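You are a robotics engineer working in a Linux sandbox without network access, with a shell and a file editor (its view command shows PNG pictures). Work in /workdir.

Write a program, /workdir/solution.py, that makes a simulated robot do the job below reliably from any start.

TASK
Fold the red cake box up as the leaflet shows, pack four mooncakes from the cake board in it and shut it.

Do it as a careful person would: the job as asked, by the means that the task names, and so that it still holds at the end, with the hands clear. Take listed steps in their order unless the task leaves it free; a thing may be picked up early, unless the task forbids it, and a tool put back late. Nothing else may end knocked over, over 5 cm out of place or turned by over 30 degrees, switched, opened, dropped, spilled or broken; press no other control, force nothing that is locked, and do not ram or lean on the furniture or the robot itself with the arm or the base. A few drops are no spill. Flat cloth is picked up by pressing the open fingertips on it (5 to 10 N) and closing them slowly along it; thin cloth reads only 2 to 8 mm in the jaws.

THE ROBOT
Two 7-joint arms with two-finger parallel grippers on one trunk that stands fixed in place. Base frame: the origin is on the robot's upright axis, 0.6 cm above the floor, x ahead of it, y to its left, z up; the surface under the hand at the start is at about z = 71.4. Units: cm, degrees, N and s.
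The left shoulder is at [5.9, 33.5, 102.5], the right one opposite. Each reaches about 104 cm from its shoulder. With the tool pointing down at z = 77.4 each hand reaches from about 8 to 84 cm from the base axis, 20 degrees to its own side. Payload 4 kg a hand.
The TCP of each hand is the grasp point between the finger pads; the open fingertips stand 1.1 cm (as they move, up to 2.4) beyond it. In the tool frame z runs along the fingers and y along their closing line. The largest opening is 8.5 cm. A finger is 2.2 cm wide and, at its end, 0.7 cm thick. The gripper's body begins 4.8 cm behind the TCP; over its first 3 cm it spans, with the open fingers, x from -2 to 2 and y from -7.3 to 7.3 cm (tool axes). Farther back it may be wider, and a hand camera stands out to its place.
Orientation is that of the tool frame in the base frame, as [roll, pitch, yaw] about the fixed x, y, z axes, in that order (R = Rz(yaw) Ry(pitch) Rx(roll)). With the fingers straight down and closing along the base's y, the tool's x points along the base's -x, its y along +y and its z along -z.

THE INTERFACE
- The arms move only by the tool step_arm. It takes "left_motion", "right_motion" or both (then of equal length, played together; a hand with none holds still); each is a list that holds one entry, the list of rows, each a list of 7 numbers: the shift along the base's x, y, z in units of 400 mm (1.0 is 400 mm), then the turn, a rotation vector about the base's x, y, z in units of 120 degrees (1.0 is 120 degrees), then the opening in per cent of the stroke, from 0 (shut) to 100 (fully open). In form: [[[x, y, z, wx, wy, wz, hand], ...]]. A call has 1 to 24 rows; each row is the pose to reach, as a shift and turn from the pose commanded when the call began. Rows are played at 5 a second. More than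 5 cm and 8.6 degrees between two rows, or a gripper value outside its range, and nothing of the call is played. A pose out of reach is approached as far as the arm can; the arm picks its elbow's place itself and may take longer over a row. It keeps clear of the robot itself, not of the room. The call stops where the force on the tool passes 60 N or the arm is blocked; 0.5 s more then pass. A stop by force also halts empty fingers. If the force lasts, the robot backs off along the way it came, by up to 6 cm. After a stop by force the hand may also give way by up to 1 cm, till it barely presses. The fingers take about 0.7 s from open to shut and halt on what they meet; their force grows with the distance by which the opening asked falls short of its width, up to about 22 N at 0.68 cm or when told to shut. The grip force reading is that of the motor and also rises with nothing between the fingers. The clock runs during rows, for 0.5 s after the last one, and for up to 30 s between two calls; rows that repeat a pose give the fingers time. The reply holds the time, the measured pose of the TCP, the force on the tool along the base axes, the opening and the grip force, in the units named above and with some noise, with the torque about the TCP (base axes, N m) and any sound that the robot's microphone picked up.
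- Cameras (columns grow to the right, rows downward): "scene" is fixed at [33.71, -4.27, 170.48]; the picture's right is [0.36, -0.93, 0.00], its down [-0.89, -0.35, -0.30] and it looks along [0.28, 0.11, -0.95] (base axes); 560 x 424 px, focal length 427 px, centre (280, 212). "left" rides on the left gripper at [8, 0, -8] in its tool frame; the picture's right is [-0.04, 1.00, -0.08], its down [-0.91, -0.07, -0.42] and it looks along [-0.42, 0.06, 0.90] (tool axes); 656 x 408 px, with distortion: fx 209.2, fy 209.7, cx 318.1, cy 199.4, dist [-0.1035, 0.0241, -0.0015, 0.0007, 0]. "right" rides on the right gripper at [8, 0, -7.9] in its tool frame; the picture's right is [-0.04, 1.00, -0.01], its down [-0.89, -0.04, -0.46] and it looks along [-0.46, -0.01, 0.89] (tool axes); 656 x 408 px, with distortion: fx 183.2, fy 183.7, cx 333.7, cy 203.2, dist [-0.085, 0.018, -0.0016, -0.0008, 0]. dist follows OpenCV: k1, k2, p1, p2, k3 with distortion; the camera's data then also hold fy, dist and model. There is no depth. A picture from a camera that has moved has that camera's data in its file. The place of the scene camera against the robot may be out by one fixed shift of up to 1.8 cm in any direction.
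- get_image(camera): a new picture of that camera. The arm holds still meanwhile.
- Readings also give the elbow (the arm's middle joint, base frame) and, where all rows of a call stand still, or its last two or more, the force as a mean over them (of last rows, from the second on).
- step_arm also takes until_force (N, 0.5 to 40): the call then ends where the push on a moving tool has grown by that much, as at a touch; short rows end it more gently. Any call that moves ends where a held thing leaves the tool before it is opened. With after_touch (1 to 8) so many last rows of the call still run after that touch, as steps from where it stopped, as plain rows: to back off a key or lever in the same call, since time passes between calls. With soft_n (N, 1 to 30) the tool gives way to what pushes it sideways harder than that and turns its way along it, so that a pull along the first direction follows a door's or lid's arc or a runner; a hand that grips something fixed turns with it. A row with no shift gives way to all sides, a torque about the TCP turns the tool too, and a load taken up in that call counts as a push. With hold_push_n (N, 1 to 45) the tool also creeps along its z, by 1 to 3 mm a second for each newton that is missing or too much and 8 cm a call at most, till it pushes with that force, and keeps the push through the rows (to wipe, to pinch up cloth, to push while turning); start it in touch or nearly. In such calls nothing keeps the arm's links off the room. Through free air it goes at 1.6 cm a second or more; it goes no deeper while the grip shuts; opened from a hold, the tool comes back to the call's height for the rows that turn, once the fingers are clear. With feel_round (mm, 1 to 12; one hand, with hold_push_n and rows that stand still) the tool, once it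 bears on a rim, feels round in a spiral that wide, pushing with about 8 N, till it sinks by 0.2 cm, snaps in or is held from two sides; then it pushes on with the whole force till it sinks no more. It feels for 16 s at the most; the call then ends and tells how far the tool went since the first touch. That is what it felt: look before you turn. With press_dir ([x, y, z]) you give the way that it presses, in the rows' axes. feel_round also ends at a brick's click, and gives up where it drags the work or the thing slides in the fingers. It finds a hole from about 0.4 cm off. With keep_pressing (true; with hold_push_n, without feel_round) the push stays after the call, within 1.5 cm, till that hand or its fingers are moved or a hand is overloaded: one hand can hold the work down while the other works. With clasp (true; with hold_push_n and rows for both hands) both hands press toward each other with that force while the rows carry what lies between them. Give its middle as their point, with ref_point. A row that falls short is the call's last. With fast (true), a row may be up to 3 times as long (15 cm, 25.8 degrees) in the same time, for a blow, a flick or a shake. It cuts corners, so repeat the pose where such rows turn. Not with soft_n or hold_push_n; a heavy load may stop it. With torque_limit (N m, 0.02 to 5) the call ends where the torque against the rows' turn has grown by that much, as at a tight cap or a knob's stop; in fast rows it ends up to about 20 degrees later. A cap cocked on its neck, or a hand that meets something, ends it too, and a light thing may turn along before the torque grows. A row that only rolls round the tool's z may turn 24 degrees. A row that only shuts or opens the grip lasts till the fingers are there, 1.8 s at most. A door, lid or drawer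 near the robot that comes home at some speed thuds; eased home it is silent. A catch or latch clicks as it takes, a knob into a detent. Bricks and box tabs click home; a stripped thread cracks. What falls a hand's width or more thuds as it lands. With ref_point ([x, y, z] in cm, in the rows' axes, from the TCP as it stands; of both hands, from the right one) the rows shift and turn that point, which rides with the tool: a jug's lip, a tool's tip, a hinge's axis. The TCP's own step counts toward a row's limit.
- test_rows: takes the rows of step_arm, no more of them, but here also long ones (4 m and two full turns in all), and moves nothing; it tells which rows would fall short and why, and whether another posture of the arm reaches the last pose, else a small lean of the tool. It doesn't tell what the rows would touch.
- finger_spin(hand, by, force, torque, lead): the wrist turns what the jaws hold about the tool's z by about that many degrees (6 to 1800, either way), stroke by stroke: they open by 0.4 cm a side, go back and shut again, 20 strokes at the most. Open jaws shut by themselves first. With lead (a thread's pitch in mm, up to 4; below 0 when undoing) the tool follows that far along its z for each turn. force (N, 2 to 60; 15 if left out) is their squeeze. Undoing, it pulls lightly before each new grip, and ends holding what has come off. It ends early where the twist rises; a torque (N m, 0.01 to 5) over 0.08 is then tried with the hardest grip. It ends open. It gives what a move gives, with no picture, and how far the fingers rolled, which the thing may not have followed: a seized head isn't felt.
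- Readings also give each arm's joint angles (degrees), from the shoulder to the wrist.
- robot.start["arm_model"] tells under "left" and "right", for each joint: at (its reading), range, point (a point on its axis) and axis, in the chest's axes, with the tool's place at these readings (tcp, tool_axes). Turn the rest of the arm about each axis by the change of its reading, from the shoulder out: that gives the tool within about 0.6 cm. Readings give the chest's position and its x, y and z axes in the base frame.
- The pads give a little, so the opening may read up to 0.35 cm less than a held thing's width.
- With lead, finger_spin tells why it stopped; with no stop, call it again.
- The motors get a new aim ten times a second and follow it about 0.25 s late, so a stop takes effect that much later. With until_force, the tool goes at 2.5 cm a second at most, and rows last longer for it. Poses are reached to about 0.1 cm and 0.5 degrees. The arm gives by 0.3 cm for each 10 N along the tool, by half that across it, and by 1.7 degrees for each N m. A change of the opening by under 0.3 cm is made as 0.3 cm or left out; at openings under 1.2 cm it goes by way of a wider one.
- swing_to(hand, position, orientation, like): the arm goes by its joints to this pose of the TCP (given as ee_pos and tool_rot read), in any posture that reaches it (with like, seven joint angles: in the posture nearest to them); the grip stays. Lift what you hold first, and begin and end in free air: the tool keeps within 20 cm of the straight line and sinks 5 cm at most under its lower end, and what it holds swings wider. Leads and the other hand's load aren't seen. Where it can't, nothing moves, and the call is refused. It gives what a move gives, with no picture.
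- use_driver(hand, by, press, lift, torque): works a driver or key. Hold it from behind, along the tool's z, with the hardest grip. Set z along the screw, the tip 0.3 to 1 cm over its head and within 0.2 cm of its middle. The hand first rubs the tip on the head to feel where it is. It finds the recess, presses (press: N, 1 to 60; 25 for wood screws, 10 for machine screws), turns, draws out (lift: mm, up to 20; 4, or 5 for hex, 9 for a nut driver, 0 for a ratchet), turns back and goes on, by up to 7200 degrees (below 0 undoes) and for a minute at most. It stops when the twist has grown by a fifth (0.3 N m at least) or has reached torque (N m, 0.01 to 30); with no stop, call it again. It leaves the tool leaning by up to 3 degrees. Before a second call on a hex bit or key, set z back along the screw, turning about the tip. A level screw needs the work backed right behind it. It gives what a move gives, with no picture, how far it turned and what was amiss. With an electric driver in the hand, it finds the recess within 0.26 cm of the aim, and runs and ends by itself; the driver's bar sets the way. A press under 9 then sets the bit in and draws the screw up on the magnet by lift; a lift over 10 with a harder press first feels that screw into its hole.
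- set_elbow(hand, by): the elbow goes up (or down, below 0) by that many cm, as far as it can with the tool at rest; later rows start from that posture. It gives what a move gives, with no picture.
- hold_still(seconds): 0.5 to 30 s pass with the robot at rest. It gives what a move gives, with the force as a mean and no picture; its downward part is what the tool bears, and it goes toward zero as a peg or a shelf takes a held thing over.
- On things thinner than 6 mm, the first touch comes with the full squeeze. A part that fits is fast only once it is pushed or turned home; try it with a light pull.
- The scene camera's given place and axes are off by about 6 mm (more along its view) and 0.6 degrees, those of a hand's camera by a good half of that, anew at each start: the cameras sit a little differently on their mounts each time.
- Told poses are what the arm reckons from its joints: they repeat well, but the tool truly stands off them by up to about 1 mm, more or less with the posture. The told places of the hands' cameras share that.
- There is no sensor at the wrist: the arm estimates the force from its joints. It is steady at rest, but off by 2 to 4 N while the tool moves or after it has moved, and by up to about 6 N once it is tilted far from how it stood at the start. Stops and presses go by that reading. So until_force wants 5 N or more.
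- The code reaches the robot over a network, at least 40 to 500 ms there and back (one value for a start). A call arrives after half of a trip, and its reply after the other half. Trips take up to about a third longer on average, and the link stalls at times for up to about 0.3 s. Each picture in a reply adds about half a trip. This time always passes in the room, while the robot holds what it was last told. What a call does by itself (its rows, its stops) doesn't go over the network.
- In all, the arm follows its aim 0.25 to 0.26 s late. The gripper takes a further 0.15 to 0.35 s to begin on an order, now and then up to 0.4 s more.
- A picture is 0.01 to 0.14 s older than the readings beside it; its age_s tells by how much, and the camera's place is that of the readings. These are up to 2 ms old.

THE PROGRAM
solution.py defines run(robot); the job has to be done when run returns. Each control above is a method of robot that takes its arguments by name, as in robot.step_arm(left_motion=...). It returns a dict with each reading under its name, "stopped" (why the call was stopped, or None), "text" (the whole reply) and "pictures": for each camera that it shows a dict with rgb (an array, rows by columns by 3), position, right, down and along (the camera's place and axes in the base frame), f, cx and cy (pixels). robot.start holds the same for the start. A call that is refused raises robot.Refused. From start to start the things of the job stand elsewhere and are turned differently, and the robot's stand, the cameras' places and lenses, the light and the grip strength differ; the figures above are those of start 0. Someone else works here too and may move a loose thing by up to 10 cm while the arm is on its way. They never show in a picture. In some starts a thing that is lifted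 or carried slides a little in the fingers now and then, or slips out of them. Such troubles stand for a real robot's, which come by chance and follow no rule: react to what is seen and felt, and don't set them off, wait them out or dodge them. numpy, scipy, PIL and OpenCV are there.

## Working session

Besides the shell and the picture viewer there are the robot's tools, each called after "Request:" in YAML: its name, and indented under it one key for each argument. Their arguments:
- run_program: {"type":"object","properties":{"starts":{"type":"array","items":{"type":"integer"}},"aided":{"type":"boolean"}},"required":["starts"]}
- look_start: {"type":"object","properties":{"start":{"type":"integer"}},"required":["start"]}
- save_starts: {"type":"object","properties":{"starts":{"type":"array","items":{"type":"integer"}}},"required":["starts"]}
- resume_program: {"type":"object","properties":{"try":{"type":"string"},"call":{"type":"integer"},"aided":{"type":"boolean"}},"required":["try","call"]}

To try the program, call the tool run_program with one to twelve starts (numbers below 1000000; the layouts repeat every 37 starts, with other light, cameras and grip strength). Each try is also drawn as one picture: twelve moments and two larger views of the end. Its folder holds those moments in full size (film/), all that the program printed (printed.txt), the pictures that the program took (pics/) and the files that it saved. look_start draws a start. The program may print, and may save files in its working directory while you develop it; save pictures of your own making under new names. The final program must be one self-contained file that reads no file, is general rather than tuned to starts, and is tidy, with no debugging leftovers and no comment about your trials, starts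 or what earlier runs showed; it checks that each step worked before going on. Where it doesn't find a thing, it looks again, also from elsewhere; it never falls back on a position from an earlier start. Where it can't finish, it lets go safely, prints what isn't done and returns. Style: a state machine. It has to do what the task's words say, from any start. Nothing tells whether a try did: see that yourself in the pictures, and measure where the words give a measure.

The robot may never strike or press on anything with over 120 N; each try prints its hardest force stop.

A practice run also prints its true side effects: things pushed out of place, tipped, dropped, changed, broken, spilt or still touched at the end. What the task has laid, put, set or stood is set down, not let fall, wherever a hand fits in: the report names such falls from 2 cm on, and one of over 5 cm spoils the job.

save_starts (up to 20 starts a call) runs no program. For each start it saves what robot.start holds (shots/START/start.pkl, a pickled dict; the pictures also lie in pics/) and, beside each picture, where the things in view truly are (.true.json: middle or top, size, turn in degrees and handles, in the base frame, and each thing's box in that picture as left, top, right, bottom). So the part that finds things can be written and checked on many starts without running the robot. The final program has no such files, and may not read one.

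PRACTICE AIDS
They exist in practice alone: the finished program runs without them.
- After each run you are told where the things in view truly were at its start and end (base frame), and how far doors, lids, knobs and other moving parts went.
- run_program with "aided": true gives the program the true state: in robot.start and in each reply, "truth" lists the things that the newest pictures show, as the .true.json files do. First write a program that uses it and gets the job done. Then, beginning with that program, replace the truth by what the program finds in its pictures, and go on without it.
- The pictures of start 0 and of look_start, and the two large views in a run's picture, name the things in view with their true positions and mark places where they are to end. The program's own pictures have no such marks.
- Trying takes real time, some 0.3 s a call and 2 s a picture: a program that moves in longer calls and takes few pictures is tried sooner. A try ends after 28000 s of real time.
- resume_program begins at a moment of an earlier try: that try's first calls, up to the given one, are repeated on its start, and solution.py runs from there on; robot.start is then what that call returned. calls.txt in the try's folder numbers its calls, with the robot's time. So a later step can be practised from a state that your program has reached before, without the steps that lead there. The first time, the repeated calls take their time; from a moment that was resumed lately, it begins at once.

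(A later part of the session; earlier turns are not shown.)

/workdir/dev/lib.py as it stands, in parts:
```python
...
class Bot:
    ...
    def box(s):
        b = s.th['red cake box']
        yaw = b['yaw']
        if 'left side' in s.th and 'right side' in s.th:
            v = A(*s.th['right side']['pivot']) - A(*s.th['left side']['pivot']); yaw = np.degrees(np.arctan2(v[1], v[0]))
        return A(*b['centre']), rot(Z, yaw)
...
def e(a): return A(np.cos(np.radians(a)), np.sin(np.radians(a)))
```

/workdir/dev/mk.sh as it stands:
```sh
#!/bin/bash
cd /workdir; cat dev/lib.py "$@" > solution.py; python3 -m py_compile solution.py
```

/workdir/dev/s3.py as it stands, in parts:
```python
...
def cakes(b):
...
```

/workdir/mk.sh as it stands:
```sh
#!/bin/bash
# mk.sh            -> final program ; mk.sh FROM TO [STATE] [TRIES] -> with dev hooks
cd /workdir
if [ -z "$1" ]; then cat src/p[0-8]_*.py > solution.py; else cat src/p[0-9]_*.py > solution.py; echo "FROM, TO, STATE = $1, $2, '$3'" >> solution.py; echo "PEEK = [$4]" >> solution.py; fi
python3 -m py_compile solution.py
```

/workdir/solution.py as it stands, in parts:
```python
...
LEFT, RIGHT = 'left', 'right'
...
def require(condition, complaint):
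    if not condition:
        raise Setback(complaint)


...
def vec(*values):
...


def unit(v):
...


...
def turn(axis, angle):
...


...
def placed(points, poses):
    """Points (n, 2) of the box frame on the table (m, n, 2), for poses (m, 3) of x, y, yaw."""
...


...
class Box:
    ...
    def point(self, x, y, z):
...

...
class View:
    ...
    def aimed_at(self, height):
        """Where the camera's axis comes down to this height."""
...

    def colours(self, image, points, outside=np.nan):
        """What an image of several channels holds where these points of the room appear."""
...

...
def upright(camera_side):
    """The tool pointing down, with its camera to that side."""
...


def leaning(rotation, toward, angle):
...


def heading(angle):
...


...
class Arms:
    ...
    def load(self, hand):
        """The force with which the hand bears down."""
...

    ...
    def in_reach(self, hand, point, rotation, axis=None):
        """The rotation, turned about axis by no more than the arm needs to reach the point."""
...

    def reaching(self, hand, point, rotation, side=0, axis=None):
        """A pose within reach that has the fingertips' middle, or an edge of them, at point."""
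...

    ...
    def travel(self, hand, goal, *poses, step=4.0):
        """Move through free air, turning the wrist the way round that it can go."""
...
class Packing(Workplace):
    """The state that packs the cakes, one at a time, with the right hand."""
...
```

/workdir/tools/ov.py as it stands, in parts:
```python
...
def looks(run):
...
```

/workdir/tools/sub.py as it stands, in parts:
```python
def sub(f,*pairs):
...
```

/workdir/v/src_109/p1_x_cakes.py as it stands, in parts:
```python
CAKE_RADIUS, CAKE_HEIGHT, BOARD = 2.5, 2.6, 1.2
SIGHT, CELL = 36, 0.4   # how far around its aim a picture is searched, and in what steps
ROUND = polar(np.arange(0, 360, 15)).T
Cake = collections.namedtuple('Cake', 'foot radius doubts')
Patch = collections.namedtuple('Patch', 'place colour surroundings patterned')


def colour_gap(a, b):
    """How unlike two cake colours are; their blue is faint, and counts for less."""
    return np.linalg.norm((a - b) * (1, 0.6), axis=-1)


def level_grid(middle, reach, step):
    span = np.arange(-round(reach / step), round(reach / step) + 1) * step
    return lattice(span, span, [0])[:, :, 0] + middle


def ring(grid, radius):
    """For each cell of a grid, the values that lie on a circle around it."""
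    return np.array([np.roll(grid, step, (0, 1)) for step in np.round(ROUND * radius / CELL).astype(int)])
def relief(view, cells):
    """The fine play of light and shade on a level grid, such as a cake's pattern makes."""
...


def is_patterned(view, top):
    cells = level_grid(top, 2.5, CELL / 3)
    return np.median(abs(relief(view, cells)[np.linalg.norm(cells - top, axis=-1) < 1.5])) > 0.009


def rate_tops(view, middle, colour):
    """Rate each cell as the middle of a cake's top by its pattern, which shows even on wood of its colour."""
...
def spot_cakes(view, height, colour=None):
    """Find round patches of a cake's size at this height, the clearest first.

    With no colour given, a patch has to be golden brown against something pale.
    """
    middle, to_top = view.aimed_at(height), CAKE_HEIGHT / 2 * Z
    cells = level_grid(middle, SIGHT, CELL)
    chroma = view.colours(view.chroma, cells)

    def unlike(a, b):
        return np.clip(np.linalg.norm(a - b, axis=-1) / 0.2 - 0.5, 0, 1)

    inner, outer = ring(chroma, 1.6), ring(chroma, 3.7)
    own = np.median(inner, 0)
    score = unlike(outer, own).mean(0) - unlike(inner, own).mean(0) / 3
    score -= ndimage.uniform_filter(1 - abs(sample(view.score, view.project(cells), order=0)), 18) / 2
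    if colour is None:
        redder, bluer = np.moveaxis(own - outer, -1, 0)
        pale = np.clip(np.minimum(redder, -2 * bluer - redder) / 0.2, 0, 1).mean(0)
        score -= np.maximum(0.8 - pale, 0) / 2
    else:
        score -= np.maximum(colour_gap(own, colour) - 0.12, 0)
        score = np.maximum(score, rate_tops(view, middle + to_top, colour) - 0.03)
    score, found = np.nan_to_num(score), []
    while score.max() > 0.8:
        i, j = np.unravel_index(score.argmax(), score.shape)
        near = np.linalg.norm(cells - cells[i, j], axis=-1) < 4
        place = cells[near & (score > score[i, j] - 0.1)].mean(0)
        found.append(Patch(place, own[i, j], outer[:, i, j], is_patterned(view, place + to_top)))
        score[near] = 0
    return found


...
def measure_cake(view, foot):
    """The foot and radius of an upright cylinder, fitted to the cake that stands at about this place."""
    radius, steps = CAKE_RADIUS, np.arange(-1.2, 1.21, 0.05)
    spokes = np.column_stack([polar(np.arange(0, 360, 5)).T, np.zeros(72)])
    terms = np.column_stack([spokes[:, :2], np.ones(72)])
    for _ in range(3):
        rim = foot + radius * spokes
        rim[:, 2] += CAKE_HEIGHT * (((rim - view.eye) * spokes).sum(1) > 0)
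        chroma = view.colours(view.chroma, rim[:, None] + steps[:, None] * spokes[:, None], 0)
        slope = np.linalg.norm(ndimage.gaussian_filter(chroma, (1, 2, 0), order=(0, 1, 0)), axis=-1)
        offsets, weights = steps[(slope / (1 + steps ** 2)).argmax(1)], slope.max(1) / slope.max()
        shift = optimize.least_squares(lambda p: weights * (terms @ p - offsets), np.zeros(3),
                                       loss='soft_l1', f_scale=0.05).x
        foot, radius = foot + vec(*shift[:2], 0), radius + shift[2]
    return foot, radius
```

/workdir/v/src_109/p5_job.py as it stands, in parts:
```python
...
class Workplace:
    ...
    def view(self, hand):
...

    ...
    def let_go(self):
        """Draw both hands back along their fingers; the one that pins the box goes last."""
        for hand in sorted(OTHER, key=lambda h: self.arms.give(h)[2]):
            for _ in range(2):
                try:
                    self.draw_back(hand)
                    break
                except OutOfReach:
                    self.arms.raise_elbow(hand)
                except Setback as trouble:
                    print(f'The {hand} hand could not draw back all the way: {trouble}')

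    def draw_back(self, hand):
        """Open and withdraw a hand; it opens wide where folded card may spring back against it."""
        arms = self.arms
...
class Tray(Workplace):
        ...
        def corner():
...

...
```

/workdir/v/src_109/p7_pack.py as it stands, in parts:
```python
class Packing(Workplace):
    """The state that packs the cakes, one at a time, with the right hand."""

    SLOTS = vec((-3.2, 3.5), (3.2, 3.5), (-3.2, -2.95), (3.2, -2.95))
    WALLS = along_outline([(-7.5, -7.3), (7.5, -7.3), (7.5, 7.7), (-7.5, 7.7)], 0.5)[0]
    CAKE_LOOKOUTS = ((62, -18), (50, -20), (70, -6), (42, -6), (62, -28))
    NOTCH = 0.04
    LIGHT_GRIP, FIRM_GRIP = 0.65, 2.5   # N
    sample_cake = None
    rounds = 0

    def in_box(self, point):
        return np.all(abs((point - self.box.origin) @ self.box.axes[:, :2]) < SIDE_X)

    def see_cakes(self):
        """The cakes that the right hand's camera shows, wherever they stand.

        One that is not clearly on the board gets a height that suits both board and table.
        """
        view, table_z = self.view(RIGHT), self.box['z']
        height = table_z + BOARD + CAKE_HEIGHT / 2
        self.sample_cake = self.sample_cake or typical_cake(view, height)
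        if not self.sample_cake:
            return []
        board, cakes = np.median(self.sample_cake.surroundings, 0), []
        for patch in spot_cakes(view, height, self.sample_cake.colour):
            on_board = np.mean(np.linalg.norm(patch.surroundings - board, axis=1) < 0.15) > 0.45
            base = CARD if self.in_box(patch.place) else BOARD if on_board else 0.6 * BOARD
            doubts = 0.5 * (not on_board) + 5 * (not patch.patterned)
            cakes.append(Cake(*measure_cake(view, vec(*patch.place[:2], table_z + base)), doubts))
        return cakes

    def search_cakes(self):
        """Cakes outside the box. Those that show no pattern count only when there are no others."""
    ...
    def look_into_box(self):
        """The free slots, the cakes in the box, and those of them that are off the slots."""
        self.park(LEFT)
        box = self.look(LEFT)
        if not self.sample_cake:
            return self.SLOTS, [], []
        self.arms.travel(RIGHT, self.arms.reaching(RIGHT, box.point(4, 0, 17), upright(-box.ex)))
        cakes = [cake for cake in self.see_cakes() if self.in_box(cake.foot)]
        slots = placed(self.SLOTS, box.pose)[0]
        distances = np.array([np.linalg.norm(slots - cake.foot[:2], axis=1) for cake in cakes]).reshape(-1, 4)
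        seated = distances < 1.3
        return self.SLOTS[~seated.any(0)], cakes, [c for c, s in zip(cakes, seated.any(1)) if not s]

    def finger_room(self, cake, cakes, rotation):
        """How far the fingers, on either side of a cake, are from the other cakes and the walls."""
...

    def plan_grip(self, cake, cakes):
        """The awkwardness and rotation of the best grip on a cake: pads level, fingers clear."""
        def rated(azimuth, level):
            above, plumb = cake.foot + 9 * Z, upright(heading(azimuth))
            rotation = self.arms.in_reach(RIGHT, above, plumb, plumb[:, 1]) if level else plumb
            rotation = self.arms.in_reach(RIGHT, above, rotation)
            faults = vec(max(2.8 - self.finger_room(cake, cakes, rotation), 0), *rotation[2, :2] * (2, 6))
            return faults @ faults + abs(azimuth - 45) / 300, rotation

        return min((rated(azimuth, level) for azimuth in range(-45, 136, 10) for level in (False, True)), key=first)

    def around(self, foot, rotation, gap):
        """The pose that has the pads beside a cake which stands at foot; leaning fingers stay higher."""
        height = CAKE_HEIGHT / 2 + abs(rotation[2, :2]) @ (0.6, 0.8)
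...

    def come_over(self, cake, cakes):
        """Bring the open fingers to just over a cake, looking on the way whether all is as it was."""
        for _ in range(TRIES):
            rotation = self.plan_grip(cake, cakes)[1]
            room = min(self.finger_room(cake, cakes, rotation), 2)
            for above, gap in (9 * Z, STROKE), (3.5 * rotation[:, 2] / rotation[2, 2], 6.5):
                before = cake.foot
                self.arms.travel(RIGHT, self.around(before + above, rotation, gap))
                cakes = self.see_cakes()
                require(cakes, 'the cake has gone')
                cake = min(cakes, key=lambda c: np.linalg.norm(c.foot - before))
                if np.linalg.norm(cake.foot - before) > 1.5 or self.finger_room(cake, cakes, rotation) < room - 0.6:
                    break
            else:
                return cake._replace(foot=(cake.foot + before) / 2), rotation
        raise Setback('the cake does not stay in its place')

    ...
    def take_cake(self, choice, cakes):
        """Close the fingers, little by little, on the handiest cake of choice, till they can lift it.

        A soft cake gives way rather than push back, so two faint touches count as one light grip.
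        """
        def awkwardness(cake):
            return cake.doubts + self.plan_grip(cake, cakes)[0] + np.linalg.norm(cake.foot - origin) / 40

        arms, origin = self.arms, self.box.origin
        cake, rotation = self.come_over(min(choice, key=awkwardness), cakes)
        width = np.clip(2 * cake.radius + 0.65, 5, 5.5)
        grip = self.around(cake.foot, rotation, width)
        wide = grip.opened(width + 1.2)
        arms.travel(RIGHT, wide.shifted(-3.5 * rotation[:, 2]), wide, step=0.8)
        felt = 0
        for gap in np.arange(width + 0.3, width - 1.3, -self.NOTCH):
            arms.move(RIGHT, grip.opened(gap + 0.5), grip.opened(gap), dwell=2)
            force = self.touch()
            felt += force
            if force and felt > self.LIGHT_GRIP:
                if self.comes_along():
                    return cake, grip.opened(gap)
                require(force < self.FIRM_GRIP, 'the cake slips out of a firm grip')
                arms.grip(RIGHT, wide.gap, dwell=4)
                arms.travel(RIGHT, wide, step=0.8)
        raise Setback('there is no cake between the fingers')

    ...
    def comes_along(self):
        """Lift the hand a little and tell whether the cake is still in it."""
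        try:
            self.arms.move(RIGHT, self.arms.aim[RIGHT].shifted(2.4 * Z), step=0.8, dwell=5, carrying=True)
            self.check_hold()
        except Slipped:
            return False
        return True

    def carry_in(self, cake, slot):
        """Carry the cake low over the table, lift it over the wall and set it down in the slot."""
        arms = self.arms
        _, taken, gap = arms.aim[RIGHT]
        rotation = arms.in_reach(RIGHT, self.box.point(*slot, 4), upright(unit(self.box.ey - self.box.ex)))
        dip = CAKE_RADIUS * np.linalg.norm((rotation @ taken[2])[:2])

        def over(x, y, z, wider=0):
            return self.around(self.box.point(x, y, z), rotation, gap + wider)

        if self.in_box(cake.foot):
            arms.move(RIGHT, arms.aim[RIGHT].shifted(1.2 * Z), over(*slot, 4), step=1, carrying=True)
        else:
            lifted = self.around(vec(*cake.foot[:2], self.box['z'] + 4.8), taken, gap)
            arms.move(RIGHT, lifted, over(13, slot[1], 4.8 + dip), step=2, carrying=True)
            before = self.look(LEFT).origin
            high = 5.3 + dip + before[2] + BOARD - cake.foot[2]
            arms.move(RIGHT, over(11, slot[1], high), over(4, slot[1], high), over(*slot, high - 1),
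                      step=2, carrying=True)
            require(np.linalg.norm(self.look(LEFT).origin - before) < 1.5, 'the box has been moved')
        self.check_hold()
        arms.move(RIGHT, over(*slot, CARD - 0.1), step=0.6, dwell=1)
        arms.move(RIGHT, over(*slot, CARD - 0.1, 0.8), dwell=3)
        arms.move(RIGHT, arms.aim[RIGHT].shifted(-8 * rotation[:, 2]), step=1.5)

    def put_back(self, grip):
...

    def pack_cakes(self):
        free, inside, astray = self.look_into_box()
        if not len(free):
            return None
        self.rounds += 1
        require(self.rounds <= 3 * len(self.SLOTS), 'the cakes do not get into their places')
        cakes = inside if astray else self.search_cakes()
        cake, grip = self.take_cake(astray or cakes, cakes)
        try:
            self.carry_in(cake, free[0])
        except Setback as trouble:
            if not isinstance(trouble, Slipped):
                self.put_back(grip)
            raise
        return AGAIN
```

```bash
cd /workdir && cat tools/sub.py && cat > /tmp/e1.py <<'E'
exec(open('/workdir/tools/sub.py').read())
sub('p1_x_cakes.py',
("""Cake = collections.namedtuple('Cake', 'foot radius doubts')
Patch = collections.namedtuple('Patch', 'place colour surroundings patterned')
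""", '''Patch = collections.namedtuple('Patch', 'place colour surroundings patterned')


class Cake(collections.namedtuple('Cake', 'foot radius doubts axis')):
    """A cake, told by the point under its middle. Its axis points out of its patterned face."""

    @property
    def on_rim(self):
        return self.axis[2] < 0.5

    @property
    def rise(self):
        """How much higher its middle is than that of a cake which lies flat."""
        return (CAKE_RADIUS - CAKE_HEIGHT / 2) * self.on_rim
'''),
("""def is_patterned(view, top):
    cells = level_grid(top, 2.5, CELL / 3)
    return np.median(abs(relief(view, cells)[np.linalg.norm(cells - top, axis=-1) < 1.5])) > 0.009
""", '''def pattern_depth(view, middle, axis):
    """How strong the relief is on the face of a cake that looks along axis."""
    disc = level_grid(0 * Z, 2.5, CELL / 3) @ turn(axis + Z, 180)
    face = middle + CAKE_HEIGHT / 2 * axis + disc
    return np.median(abs(relief(view, face)[np.linalg.norm(disc, axis=-1) < 1.5]))
'''),
("""    middle, to_top = view.aimed_at(height), CAKE_HEIGHT / 2 * Z
""", """    middle = view.aimed_at(height)
"""),
("rate_tops(view, middle + to_top, colour)", "rate_tops(view, middle + CAKE_HEIGHT / 2 * Z, colour)"),
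("is_patterned(view, place + to_top)", "pattern_depth(view, place, Z) > 0.009"),
("""    return foot, radius

""", '''    return foot, radius


def match_outline(view, middle, axis, colour):
    """How well the outline of a cake with this axis fits the picture, and with its middle where."""
    ray = unit(middle - view.eye)
    spokes = ROUND @ turn(ray - Z, 180)[:2]
    extent = CAKE_RADIUS * np.linalg.norm(np.cross(spokes, axis), axis=1) + CAKE_HEIGHT / 2 * abs(spokes @ axis)
    outline = (extent / np.maximum(ROUND @ ROUND.T, 0.01)).min(1)[:, None] * spokes
    places = level_grid(middle, 1.5, 0.15).reshape(-1, 3)
    inner, outer = (colour_gap(view.colours(view.chroma, places[:, None] + outline + by * spokes, 9), colour)
                    for by in (-0.4, 0.2))
    score = (outer.clip(0.12, 0.3) - inner.clip(0.12, 0.3)).mean(1) / 0.18
    return score.max(), places[score > score.max() - 0.03].mean(0), axis

'''))
sub('p7_pack.py',
("""    rounds = 0
""", """    rounds = 0
    has_slipped = False
"""),
("""        One that is not clearly on the board gets a height that suits both board and table.
""", """        One that is not clearly on the board gets a height that suits both board and table.
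        If it may have fallen, it is taken to lean on the board's edge.
"""),
("""            on_board = np.mean(np.linalg.norm(patch.surroundings - board, axis=1) < 0.15) > 0.45
""", """            beside = np.linalg.norm(patch.surroundings - board, axis=1) < 0.15
            on_board = beside.mean() > 0.45
"""),
("""            cakes.append(Cake(*measure_cake(view, vec(*patch.place[:2], table_z + base)), doubts))
        return cakes
""", '''            axis = unit(vec(*beside @ ROUND, len(ROUND))) if self.has_slipped and beside.mean() < 0.6 else Z
            cakes.append(Cake(*measure_cake(view, vec(*patch.place[:2], table_z + base)), doubts, axis))
        return cakes

    def examined(self, cake):
        """After a slip, see from above whether a cake stands on its rim, and if so, which way it faces."""
        def view_from(side, back, up):
            self.arms.travel(RIGHT, self.arms.reaching(RIGHT, middle - back * side + up * Z, upright(side)))
            return self.view(RIGHT)

        if not self.has_slipped:
            return cake
        middle = cake.foot + CAKE_RADIUS * Z
        match = partial(match_outline, view_from(heading(45), 8, 14), middle, colour=self.sample_cake.colour)
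        score, middle, axis = max((match(heading(azimuth)) for azimuth in range(0, 180, 10)), key=first)
        if score < match(Z)[0] + 0.25:
            return cake
        axis = max(axis, -axis, key=lambda side: pattern_depth(view_from(side, 0, 9), middle, side))
        return Cake(middle - CAKE_RADIUS * Z, CAKE_RADIUS, 0, axis)
'''),
("""        \"\"\"The free slots, the cakes in the box, and those of them that are off the slots.\"\"\"
""", """        \"\"\"The free slots, the cakes in the box, and those that do not lie flat in a slot or its corner.\"\"\"
"""),
("""        cakes = [cake for cake in self.see_cakes() if self.in_box(cake.foot)]
        slots = placed(self.SLOTS, box.pose)[0]
        distances = np.array([np.linalg.norm(slots - cake.foot[:2], axis=1) for cake in cakes]).reshape(-1, 4)
        seated = distances < 1.3
""", """        cakes = [self.examined(cake) for cake in self.see_cakes() if self.in_box(cake.foot)]
        seats = np.vstack([placed(outward * self.SLOTS, box.pose) for outward in (1, 1.45)])
        seated = np.array([(np.linalg.norm(seats - cake.foot[:2], axis=-1).min(0) < 1.3) & ~cake.on_rim
                           for cake in cakes]).reshape(-1, 4)
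"""),
("""            faults = vec(max(2.8 - self.finger_room(cake, cakes, rotation), 0), *rotation[2, :2] * (2, 6))
            return faults @ faults + abs(azimuth - 45) / 300, rotation

        return min((rated(azimuth, level) for azimuth in range(-45, 136, 10) for level in (False, True)), key=first)
""", """            faults = vec(max(2.8 - self.finger_room(cake, cakes, rotation), 0),
                         2 * rotation[2, 0], 6 * rotation[:, 1] @ cake.axis)
            return faults @ faults + abs(azimuth - 45) / 300, rotation

        azimuths = [np.degrees(np.arctan2(cake.axis[1], cake.axis[0]))] if cake.on_rim else range(-45, 136, 10)
        return min((rated(azimuth, level) for azimuth in azimuths for level in (False, True)), key=first)
"""),
("best grip on a cake: pads level, fingers clear.", "best grip on a cake: pads flat on its rim, fingers clear."),
("""            room = min(self.finger_room(cake, cakes, rotation), 2)
""", """            room = min(self.finger_room(cake, cakes, rotation), 2)
            if cake.on_rim:
                require(room > 0.3, 'there is no room for the fingers beside the fallen cake')
                self.arms.travel(RIGHT, self.around(cake.foot + 9 * Z, rotation, 6.5))
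                return cake, rotation
"""),
("grip = self.around(cake.foot, rotation, width)", "grip = self.around(cake.foot + cake.rise * Z, rotation, width)"),
("""        \"\"\"Carry the cake low over the table, lift it over the wall and set it down in the slot.\"\"\"
        arms = self.arms
        _, taken, gap = arms.aim[RIGHT]
        rotation = arms.in_reach(RIGHT, self.box.point(*slot, 4), upright(unit(self.box.ey - self.box.ex)))
""", """        \"\"\"Carry the cake low over the table, lift it over the wall and set it down in the slot.

        One that stood on its rim is set down leaning so far back that it settles face up.
        \"\"\"
        arms, camera_side = self.arms, unit(self.box.ey - self.box.ex)
        _, taken, gap = arms.aim[RIGHT]
        rotation = arms.in_reach(RIGHT, self.box.point(*slot, 4), upright(camera_side))
        if cake.on_rim:
            rotation = leaning(upright(camera_side) @ upright(cake.axis).T @ taken, -camera_side, 42)
            slot = slot + 1.2 * camera_side @ self.box.axes[:, :2]
"""),
("self.box.point(x, y, z), rotation, gap + wider)", "self.box.point(x, y, z + cake.rise), rotation, gap + wider)"),
("""        cakes = inside if astray else self.search_cakes()
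""", """        cakes = inside if astray else [self.examined(cake) for cake in self.search_cakes()]
"""),
("""        except Setback as trouble:
            if not isinstance(trouble, Slipped):
                self.put_back(grip)
            raise
""", """        except Slipped:
            self.has_slipped = True
            raise
        except Setback:
            self.put_back(grip)
            raise
"""))
E
python3 /tmp/e1.py && ./mk.sh && grep -n "is_patterned\|to_top" solution.py; tail -32 runs/111_start166/solution.py; grep -n "def let_go" -A16 src/p5_job.py; sed -n '725,735p' runs/109_start166/calls.txt | cut -c1-150
```

```text
def sub(f,*pairs):
    f='/workdir/src/'+f; s=open(f).read()
    for a,b in pairs:
        assert s.count(a)==1,(f,a,s.count(a))
        s=s.replace(a,b)
    open(f,'w').write(s)
def between(f,a,b,new):
    f='/workdir/src/'+f; s=open(f).read(); i=s.index(a); j=s.index(b,i+1) if b else len(s)
    open(f,'w').write(s[:i]+new+s[j:])
            try:
                if self.in_work:
                    self.inspect()
                if actions[state]() != AGAIN:
                    state = order[order.index(state) + 1]
                setbacks, self.in_work = 0, {}
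            except (Setback, self.robot.Refused) as trouble:
                print(f'Setback at "{state}": {trouble}')
                self.let_go()
                setbacks += 1
                if setbacks == TRIES:
                    print('Not done:', '; '.join(order[order.index(state):-1]))
                    return
        print('The box is folded, packed and shut.')


def run(robot):
    Job(robot).run()
import pickle
def run(robot):
    job = Job(robot); d, b, t, n = pickle.load(open('/workdir/runs/110_start166/state19.pkl', 'rb')); vars(job).update(d); job.box = Box(**b)
    arms = job.arms; shots = []
    def shot(point, az):
        arms.travel(RIGHT, arms.reaching(RIGHT, point, upright(heading(az)))._replace(gap=STROKE))
        rep = robot.get_image(camera=RIGHT); t = rep['truth']; t = t.get('things', t) if isinstance(t, dict) else t
        shots.append((rep['pictures'][RIGHT], [q for q in t if q['name'] == 'mooncake']))
    c = vec(56.2, 3.0, 74.7)
    for az in (135, 90, 45, 0, -45, -90):
        shot(c + 9 * Z, az)
        if abs(az) == 90: shot(c + 5 * Z + 5 * heading(az), az); shot(c + 16 * Z - 6 * heading(az), az)
    shot(vec(59.4, -16.7, 83), 0); shot(vec(62, -18, 94), 180); shot(vec(70, -6, 94), 180)
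    pickle.dump((shots, job.mounts, job.red_levels, b), open('shots.pkl', 'wb')); print(shots[0][1][0]); print(' ' * 3000)
135:    def let_go(self):
136-        """Draw both hands back along their fingers; the one that pins the box goes last."""
137-        for hand in sorted(OTHER, key=lambda h: self.arms.give(h)[2]):
138-            for _ in range(2):
139-                try:
140-                    self.draw_back(hand)
141-                    break
142-                except OutOfReach:
143-                    self.arms.raise_elbow(hand)
144-                except Setback as trouble:
145-                    print(f'The {hand} hand could not draw back all the way: {trouble}')
146-
147-    def draw_back(self, hand):
148-        """Open and withdraw a hand; it opens wide where folded card may spring back against it."""
149-        arms = self.arms
150-        if arms.opening(hand) > 0.1:
151-            arms.grip(hand, np.clip(arms.opening(hand) + 0.8, 8 if self.in_work else 3, STROKE), dwell=6)
725 1155.9 s hold_still
726 1158.2 s step_arm
727 1159.6 s step_arm
728 1161.4 s step_arm
729 1162.2 s step_arm
730 1162.2 s get_image
731 1164.1 s step_arm
732 1164.2 s get_image
733 1167.4 s step_arm
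734 1167.5 s get_image
735 1172.4 s step_arm
```

```bash
cd /workdir && cat > tools/mk166.sh <<'E'
cd /workdir && ./mk.sh 19 20 110_start166 && cat >> solution.py <<'F'
Packing.has_slipped = True
Packing.sample_cake = Patch(*[e['sample'] for e in pickle.load(open('/workdir/runs/110_start166/looks.pkl', 'rb')) if e.get('sample')][0])
F
E
cat >> src/p9_dev.py <<'E'
_ex = Packing.examined; _mo = match_outline; MO = []
def match_outline(*a, **k): r = _mo(*a, **k); MO.append(r[0]); return r
def examined(self, cake):
    MO.clear(); c = _ex(self, cake)
    if MO:
        q = min(self.robot.cakes, key=lambda q: np.linalg.norm(q['centre'][:2] - c.foot[:2]), default=None)
        print(f' [{self.robot.n}] examined rim {max(MO[:-1]):.2f} flat {MO[-1]:.2f}', np.round(c.foot, 1), np.round(c.axis, 2), q and (q['centre'], q.get('tilt')))
    return c
Packing.examined = examined
E
bash tools/mk166.sh; tail -5 solution.py | cut -c1-100
```

```text
Packing.examined = examined
FROM, TO, STATE = 19, 20, '110_start166'
PEEK = []
Packing.has_slipped = True
Packing.sample_cake = Patch(*[e['sample'] for e in pickle.load(open('/workdir/runs/110_start166/look
```

Request:
resume_program:
  try: "109_start166"
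  call: 729
  aided: true

```text
start 166: the program crashed; ended at 1162 s after 0 calls; force stops 0; side effects: mooncake was let fall 2 cm into its place; mooncake was let fall 3 cm into its place; picture: runs/112_start166/film.png
truly, at the start (base frame, cm): red cake box middle [55.1, 5.8, 72.1], turned -116.0 degrees; mooncake middle [64.8, -29.5, 74.4], turned -26.0 degrees; red cake box inside top [55.2, 5.8, 72.3], turned -116.0 degrees; mooncake middle [53.8, -31.3, 74.4], turned 52.0 degrees; mooncake middle [61.1, -22.9, 74.4], turned 24.0 degrees; mooncake middle [51.8, -24.7, 74.4], turned 12.0 degrees; cake board middle [58.1, -27.1, 72.6], turned 9.0 degrees; red cake box front wall middle [45.8, 10.5, 72.1], turned to -0.0 degrees (shut 90.0, open 0.0); red cake box left side middle [59.5, 14.6, 72.1], turned to 0.0 degrees (shut 90.0, open 0.0); red cake box right side middle [50.7, -2.9, 72.1], turned to 0.0 degrees (shut 90.0, open 0.0); red cake box wall top middle [43.6, 11.6, 72.1], turned to -0.0 degrees (shut 90.0, open 0.0); red cake box back wall middle [64.3, 1.2, 72.1], turned to -0.0 degrees (shut 90.0, open 0.0); red cake box left front ear middle [50.0, 19.3, 72.1], turned to -0.0 degrees (shut 90.0, open 0.0); red cake box inner wall middle [41.4, 12.7, 72.1], turned to 0.0 degrees (shut 90.0, open 0.0); red cake box right front ear middle [41.3, 1.8, 72.1], turned to -0.0 degrees (shut 90.0, open 0.0); red cake box left back ear middle [68.6, 10.0, 72.1], turned to 0.0 degrees (shut 90.0, open 0.0)
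truly, at the end (base frame, cm): red cake box middle [52.8, 6.2, 72.1], turned -89.0 degrees; mooncake middle [56.2, 3.0, 74.7], turned 2.0 degrees; red cake box inside top [53.0, 6.2, 72.3], turned -89.0 degrees; mooncake middle [59.4, -16.6, 74.1], turned 9.0 degrees; mooncake middle [56.3, 9.6, 73.6], turned 57.0 degrees; mooncake middle [49.8, 9.4, 73.6], turned -27.0 degrees; red cake box wall top middle [45.0, 6.1, 76.4], turned to 89.9 degrees (shut 90.0, open 0.0); red cake box left front ear middle [44.9, 11.0, 74.3], turned to 89.5 degrees (shut 90.0, open 0.0); red cake box left side middle [52.7, 13.9, 74.3], turned to 89.9 degrees (shut 90.0, open 0.0); red cake box inner wall middle [45.3, 6.1, 74.3], turned to 89.1 degrees (shut 90.0, open 0.0); red cake box front wall middle [44.6, 6.1, 74.3], turned to 89.3 degrees (shut 90.0, open 0.0); red cake box right front ear middle [45.1, 1.1, 74.3], turned to 89.5 degrees (shut 90.0, open 0.0); red cake box left back ear middle [60.5, 11.6, 74.3], turned to 90.9 degrees (shut 90.0, open 0.0); red cake box right side middle [53.0, -1.4, 74.3], turned to 89.6 degrees (shut 90.0, open 0.0); red cake box right back ear middle [60.7, 1.2, 74.3], turned to 89.8 degrees (shut 90.0, open 0.0); red cake box back wall middle [62.7, 6.4, 73.4], turned to 36.1 degrees (shut 90.0, open 0.0)
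truly, parts that move: red cake box front wall turns from 90 (shut) to 0 (open) degrees: -0 at the start, -0 to 90.7 on the way, 89.3 at the end; red cake box left side turns from 90 (shut) to 0 (open) degrees: 0 at the start, 0 to 154.4 on the way, 89.9 at the end; red cake box right side turns from 90 (shut) to 0 (open) degrees: 0 at the start, 0 to 155.4 on the way, 89.6 at the end; red cake box wall top turns from 90 (shut) to 0 (open) degrees: -0 at the start, -0 to 93.8 on the way, 89.9 at the end; red cake box back wall turns from 90 (shut) to 0 (open) degrees: -0 at the start, -0.6 to 81.2 on the way, 36.1 at the end; red cake box left front ear turns from 90 (shut) to 0 (open) degrees: -0 at the start, -58 to 158.5 on the way, 89.5 at the end; red cake box inner wall turns from 90 (shut) to 0 (open) degrees: 0 at the start, 0 to 135.5 on the way, 89.1 at the end; red cake box right front ear turns from 90 (shut) to 0 (open) degrees: -0 at the start, -61.4 to 156.8 on the way, 89.5 at the end
Traceback (most recent call last):
  File "solution.py", line 1824, in run
    job.in_work = globals().get('IN_WORK', {}) if off((STATE, FROM)) > 1 else job.in_work
                                                  ^^^
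UnboundLocalError: cannot access local variable 'off' where it is not associated with a value
```

```bash
cd /workdir && sed -i 's/mk.sh 19 20 110_start166 /mk.sh 19 20 110_start166:19:20 /' tools/mk166.sh && bash tools/mk166.sh; tail -4 solution.py | cut -c1-100
```

```text
FROM, TO, STATE = 19, 20, '110_start166:19:20'
PEEK = []
Packing.has_slipped = True
Packing.sample_cake = Patch(*[e['sample'] for e in pickle.load(open('/workdir/runs/110_start166/look
```

Request:
resume_program:
  try: "109_start166"
  call: 729
  aided: true

```text
start 166: the program ran to its end; ended at 1945 s after 588 calls; force stops 0; side effects: none; picture: runs/113_start166/film.png
truly, at the start (base frame, cm): red cake box middle [55.1, 5.8, 72.1], turned -116.0 degrees; mooncake middle [64.8, -29.5, 74.4], turned -26.0 degrees; red cake box inside top [55.2, 5.8, 72.3], turned -116.0 degrees; mooncake middle [53.8, -31.3, 74.4], turned 52.0 degrees; mooncake middle [61.1, -22.9, 74.4], turned 24.0 degrees; mooncake middle [51.8, -24.7, 74.4], turned 12.0 degrees; cake board middle [58.1, -27.1, 72.6], turned 9.0 degrees; red cake box front wall middle [45.8, 10.5, 72.1], turned to -0.0 degrees (shut 90.0, open 0.0); red cake box left side middle [59.5, 14.6, 72.1], turned to 0.0 degrees (shut 90.0, open 0.0); red cake box right side middle [50.7, -2.9, 72.1], turned to 0.0 degrees (shut 90.0, open 0.0); red cake box wall top middle [43.6, 11.6, 72.1], turned to -0.0 degrees (shut 90.0, open 0.0); red cake box back wall middle [64.3, 1.2, 72.1], turned to -0.0 degrees (shut 90.0, open 0.0); red cake box left front ear middle [50.0, 19.3, 72.1], turned to -0.0 degrees (shut 90.0, open 0.0); red cake box inner wall middle [41.4, 12.7, 72.1], turned to 0.0 degrees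 (shut 90.0, open 0.0); red cake box right front ear middle [41.3, 1.8, 72.1], turned to -0.0 degrees (shut 90.0, open 0.0); red cake box left back ear middle [68.6, 10.0, 72.1], turned to 0.0 degrees (shut 90.0, open 0.0)
truly, at the end (base frame, cm): red cake box inside top [53.1, 6.6, 72.3], turned -92.0 degrees; red cake box right lid wing middle [53.1, -0.6, 74.7], turned to 91.2 degrees (shut 90.0, open 0.0); red cake box right side middle [52.6, -1.0, 74.3], turned to 91.8 degrees (shut 90.0, open 0.0); red cake box left side middle [53.1, 14.2, 74.3], turned to 89.9 degrees (shut 90.0, open 0.0); red cake box left lid wing middle [53.6, 13.7, 74.7], turned to 91.4 degrees (shut 90.0, open 0.0); red cake box left front ear middle [45.2, 11.8, 74.3], turned to 89.5 degrees (shut 90.0, open 0.0); cake board middle [58.2, -27.1, 72.6], turned 9.0 degrees; red cake box lid middle [53.6, 6.6, 76.3], turned to 93.9 degrees (shut 90.0, open 0.0); red cake box wall top middle [45.0, 6.9, 76.4], turned to 89.8 degrees (shut 90.0, open 0.0); red cake box lid flap middle [45.9, 6.8, 74.5], turned to 85.6 degrees (shut 90.0, open 0.0); red cake box front wall middle [44.7, 6.9, 74.3], turned to 89.3 degrees (shut 90.0, open 0.0); red cake box back wall middle [61.1, 6.3, 74.3], turned to 87.1 degrees (shut 90.0, open 0.0)
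truly, parts that move: red cake box front wall turns from 90 (shut) to 0 (open) degrees: -0 at the start, -0 to 90.6 on the way, 89.3 at the end; red cake box left side turns from 90 (shut) to 0 (open) degrees: 0 at the start, 0 to 89.9 on the way, 89.9 at the end; red cake box right side turns from 90 (shut) to 0 (open) degrees: 0 at the start, 0 to 91.9 on the way, 91.8 at the end; red cake box wall top turns from 90 (shut) to 0 (open) degrees: -0 at the start, -0 to 89.9 on the way, 89.8 at the end; red cake box back wall turns from 90 (shut) to 0 (open) degrees: -0 at the start, -0 to 90.6 on the way, 87.1 at the end; red cake box left front ear turns from 90 (shut) to 0 (open) degrees: -0 at the start, -0 to 90 on the way, 89.5 at the end; red cake box inner wall turns from 90 (shut) to 0 (open) degrees: 0 at the start, 0 to 89.3 on the way, 89.3 at the end; red cake box right front ear turns from 90 (shut) to 0 (open) degrees: -0 at the start, -0 to -0 on the way, -0 at the end
```

```bash
cd /workdir && grep -v "^      \.\|sq2" runs/113_start166/printed.txt | cut -c1-230 | head -90
```

```text
=== 19 pack the cakes (after call 321)
 [323] look l [ 52.8   6.2 -88.9] err [0.06 0.02] -0.0 ag [0.93]  
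 [325] cakes 3/4 [ 0.1 -0.  -0.1] dD0.0 [ 0.1  0.  -0.1] dD0.0 [ 0.6 -0.4  0.3] dD-0.2 IN [3.2 3.3 2.8] [-3.4  3.5  1.7] [-3.3 -3.   1.7]
 [327] examined rim 0.51 flat 0.99 [49.9  9.4 72.2] [0. 0. 1.] ([49.8, 9.4, 73.6], 0)
 [329] examined rim 0.55 flat 0.99 [56.4  9.6 72.2] [0. 0. 1.] ([56.3, 9.6, 73.6], 0)
 [336] examined rim 0.84 flat 0.47 [56.3  2.8 72.2] [-0.17  0.98  0.  ] ([56.2, 3.0, 74.7], 90)
   sq5 1.9 2.1 2.0 2.9 2.2 
   sq8 0.1 0.0 0.1 0.1 0.1 0.0 0.1 0.1 
   sq5 2.9 2.2 2.4 2.5 2.6 
   sq8 0.0 0.0 0.0 0.1 0.0 0.1 0.1 0.0 
Setback at "pack the cakes": the cake slips out of a firm grip
=== 19 pack the cakes (after call 377)
 [379] look l [ 52.9   6.  -90.2] err [-0.05  0.04] -0.3 ag [0.94]  
 [382] cakes 3/4 [ 0.2 -0.  -0.1] dD0.0 [ 0.1  0.  -0.1] dD0.0 [ 0.6 -0.5  0.3] dD-0.3 IN [3.3 3.3 2.8] [-3.3  3.5  1.7] [-3.2 -3.   1.7]
 [384] examined rim 0.52 flat 1.00 [50.1  9.2 72.2] [0. 0. 1.] ([49.9, 9.2, 73.6], 0)
 [386] examined rim 0.54 flat 0.96 [56.5  9.3 72.2] [0. 0. 1.] ([56.4, 9.3, 73.6], 0)
 [393] examined rim 0.85 flat 0.49 [56.3  2.5 72.2] [0. 1. 0.] ([56.2, 2.7, 74.7], 90)
   sq5 6.0 6.2 6.6 6.1 6.0 
   [405] !! stopped in row 4 (right hand): the held thing left the tool; the commanded pose is now the measured one
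Setback at "pack the cakes": the cake slips out of a firm grip
=== 19 pack the cakes (after call 407)
 [409] look l [ 52.8   5.9 -90.3] err [-0.01 -0.04] -0.3 ag [0.93]  
 [411] cakes 3/4 [ 0.2 -0.1 -0.1] dD0.0 [ 0.5 -0.5  0.4] dD-0.3 [ 0.1  0.  -0.1] dD0.0 IN [3.4 2.4 2.8] [-3.3  3.5  1.7] [-3.3 -3.   1.7]
 [413] examined rim 0.53 flat 1.00 [50.1  9.1 72.2] [0. 0. 1.] ([49.9, 9.2, 73.6], 0)
 [420] examined rim 0.96 flat 0.47 [55.3  2.5 72.2] [0. 1. 0.] ([55.2, 2.5, 74.7], 90)
 [422] examined rim 0.54 flat 1.00 [56.5  9.2 72.2] [0. 0. 1.] ([56.4, 9.2, 73.6], 0)
   sq5 0.7 0.9 1.1 0.7 0.5 
   sq8 0.0 0.1 0.1 0.1 0.2 0.1 0.0 0.0 
   sq5 0.1 0.1 0.2 0.7 0.4 
   sq5 0.0 0.3 0.2 0.4 1.0 
   sq8 0.1 0.1 0.1 0.1 0.1 0.0 0.1 0.0 
   sq5 1.2 1.3 0.8 0.9 0.8 
   sq8 1.1 
   sq8 1.0 
=== 19 pack the cakes (after call 560)
 [562] look l [ 52.9   5.9 -90.3] err [-0.01  0.01] -0.2 ag [0.94]  
 [564] cakes 3/4 [ 0.1 -0.1 -0.1] dD-0.1 [ 0.1 -0.1 -0.1] dD0.0 [-0.   0.  -0.1] dD0.0 IN [3.4 3.2 1.7] [-3.3  3.5  1.7] [-3.3 -3.   1.7]
 [566] examined rim 0.51 flat 0.99 [56.1  2.4 72.2] [0. 0. 1.] ([56.0, 2.5, 73.6], 0)
 [568] examined rim 0.52 flat 0.98 [50.   9.1 72.2] [0. 0. 1.] ([49.9, 9.2, 73.6], 0)
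 [570] examined rim 0.54 flat 0.99 [56.4  9.2 72.2] [0. 0. 1.] ([56.4, 9.2, 73.6], 0)
 [572] cakes 4/4 [0.1 0.  0.7] dD-0.4 [-0.   0.  -0.1] dD-0.5 [-0.1 -0.  -0.1] dD-0.5 [ 0.   0.1 -0.1] dD-0.4 IN [3.4 3.2 1.7] [-3.3  3.5  1.7] [-3.3 -3.   1.7]
 [574] examined rim 0.52 flat 0.99 [ 59.5 -16.6  72.6] [-0.04  0.29  0.96] ([59.4, -16.6, 74.1], 22)
 [576] cakes 1/4 [0.2 0.1 1.2] dD-0.9 IN [3.4 3.2 1.7] [-3.3  3.5  1.7] [-3.3 -3.   1.7]
 [578] cakes 1/4 [0.2 0.1 1.2] dD-0.8 IN [3.4 3.2 1.7] [-3.3  3.5  1.7] [-3.3 -3.   1.7]
   sq5 0.2 0.3 0.2 0.5 0.1 
   sq5 0.5 0.2 0.2 0.6 0.0 
   sq5 0.2 0.2 0.0 0.1 0.0 
   sq5 1.6 0.3 1.1 0.8 1.3 
   sq8 0.1 0.2 0.2 0.0 0.1 0.0 0.0 0.1 
   sq5 1.1 1.3 1.3 1.3 1.0 
   sq8 1.0 
 [662] look l [ 52.9   5.9 -90.3] err [-0.02  0.02] -0.2 ag [0.94]  
 [664] look l [ 52.8   6.6 -92.1] err [-0.01 -0.01] -0.1 ag [0.93]  
   sq8 0.1 0.1 0.0 0.2 0.2 0.2 0.0 0.2 
Setback at "pack the cakes": the cake is not between the fingers
=== 19 pack the cakes (after call 674)
 [676] look l [ 52.8   6.6 -92.2] err [-0.04  0.01] -0.2 ag [0.95]  
 [678] cakes 4/4 [ 0.3 -0.1 -0.1] dD-0.1 [ 0.2 -0.1 -0.1] dD0.1 [ 0.2 -0.1 -0.1] dD0.0 [ 0.3 -0.1  0.6] dD-1.1 IN [3.5 3.1 1.7] [-3.3  3.5  1.7] [-3.2 -3.   1.7]
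 [680] examined rim 0.51 flat 0.99 [56.1  2.9 72.2] [0. 0. 1.] ([55.8, 3.0, 73.6], 0)
 [682] examined rim 0.52 flat 0.99 [50.2  9.8 72.2] [0. 0. 1.] ([50.0, 9.9, 73.6], 0)
 [684] examined rim 0.53 flat 0.99 [56.7  9.7 72.2] [0. 0. 1.] ([56.5, 9.8, 73.6], 0)
 [686] cakes 4/4 [ 0.   0.1 -0.1] dD-0.6 [ 0.  -0.3  0.6] dD-0.5 [-0.   0.2 -0.1] dD-0.5 [-0.1  0.  -0.1] dD-0.4 IN [3.5 3.1 1.7] [-3.3  3.5  1.7] [-3.2 -3.   1.7]
 [688] examined rim 0.52 flat 0.97 [50.6 -5.  72.6] [0. 0. 1.] ([50.6, -4.7, 73.3], 0)
 [690] cakes 3/4 [ 0.1 -0.1 -0.1] dD-0.1 [ 0.  -0.2 -0.1] dD-0.2 [0.2 0.  0.6] dD-0.8 IN [3.5 3.1 1.7] [-3.3  3.5  1.7] [-3.2 -3.   1.7]
 [692] cakes 2/4 [ 0.2 -0.1 -0.1] dD-0.2 [0.4 0.3 0.6] dD-0.7 IN [3.5 3.1 1.7] [-3.3  3.5  1.7] [-3.2 -3.   1.7]
   sq5 0.5 0.5 0.2 0.1 0.6 
   sq5 0.7 0.1 0.5 0.3 0.0 
   sq5 0.1 0.2 0.0 0.2 0.0 
   sq5 0.8 1.2 0.9 1.0 0.3 
   sq8 0.1 0.1 0.1 0.0 0.1 0.0 0.1 0.2 
   sq5 0.4 0.6 1.1 0.5 0.2 
   sq8 0.0 0.1 0.1 0.1 0.1 0.1 0.2 0.1 
   [788] !! stopped in row 4 (right hand): the held thing left the tool; the commanded pose is now the measured one
   sq5 0.8 0.8 0.9 0.8 0.4 
   sq8 0.0 0.0 0.2 0.0 0.1 0.1 0.1 0.0 
   sq5 1.1 0.4 1.0 1.2 0.9 
   sq8 0.1 0.1 0.1 0.2 0.1 0.1 0.1 0.0 
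   sq5 1.1 0.8 0.8 0.4 0.2 
   sq8 0.1 0.0 0.1 0.1 0.0 0.0 0.1 0.0 
   sq5 1.9 1.6 1.4 1.4 1.6 
   sq8 1.5 
 [863] look l [ 52.9   6.6 -92.2] err [-0.04  0.01] -0.2 ag [0.94]  
 [865] look l [ 52.8   6.6 -92.1] err [-0.02  0.01] -0.1 ag [0.92]  
   sq8 1.5 
   [867] !! stopped in row 9 (right hand): the held thing left the tool; the commanded pose is now the measured one
=== 19 pack the cakes (after call 870)
 [872] look l [ 52.9   6.6 -92.2] err [-0.03  0.01] -0.2 ag [0.92]  
 [874] cakes 4/4 [ 0.2 -0.1 -0.1] dD0.0 [ 0.1 -0.1 -0.1] dD-0.1 [ 0.2 -0.1 -0.1] dD-0.0 [ 0.1 -0.  -0.1] dD0.0 IN [3.5 3.1 1.7] [ 3.2 -3.1  1.7] [-3.3  3.5  1.7] [-3.2 -3.   1.7]
 [876] examined rim 0.52 flat 1.00 [50.2  9.8 72.2] [0. 0. 1.] ([50.0, 9.9, 73.6], 0)
 [878] examined rim 0.50 flat 0.91 [49.7  3.4 72.2] [0. 0. 1.] ([49.6, 3.5, 73.6], 0)
```

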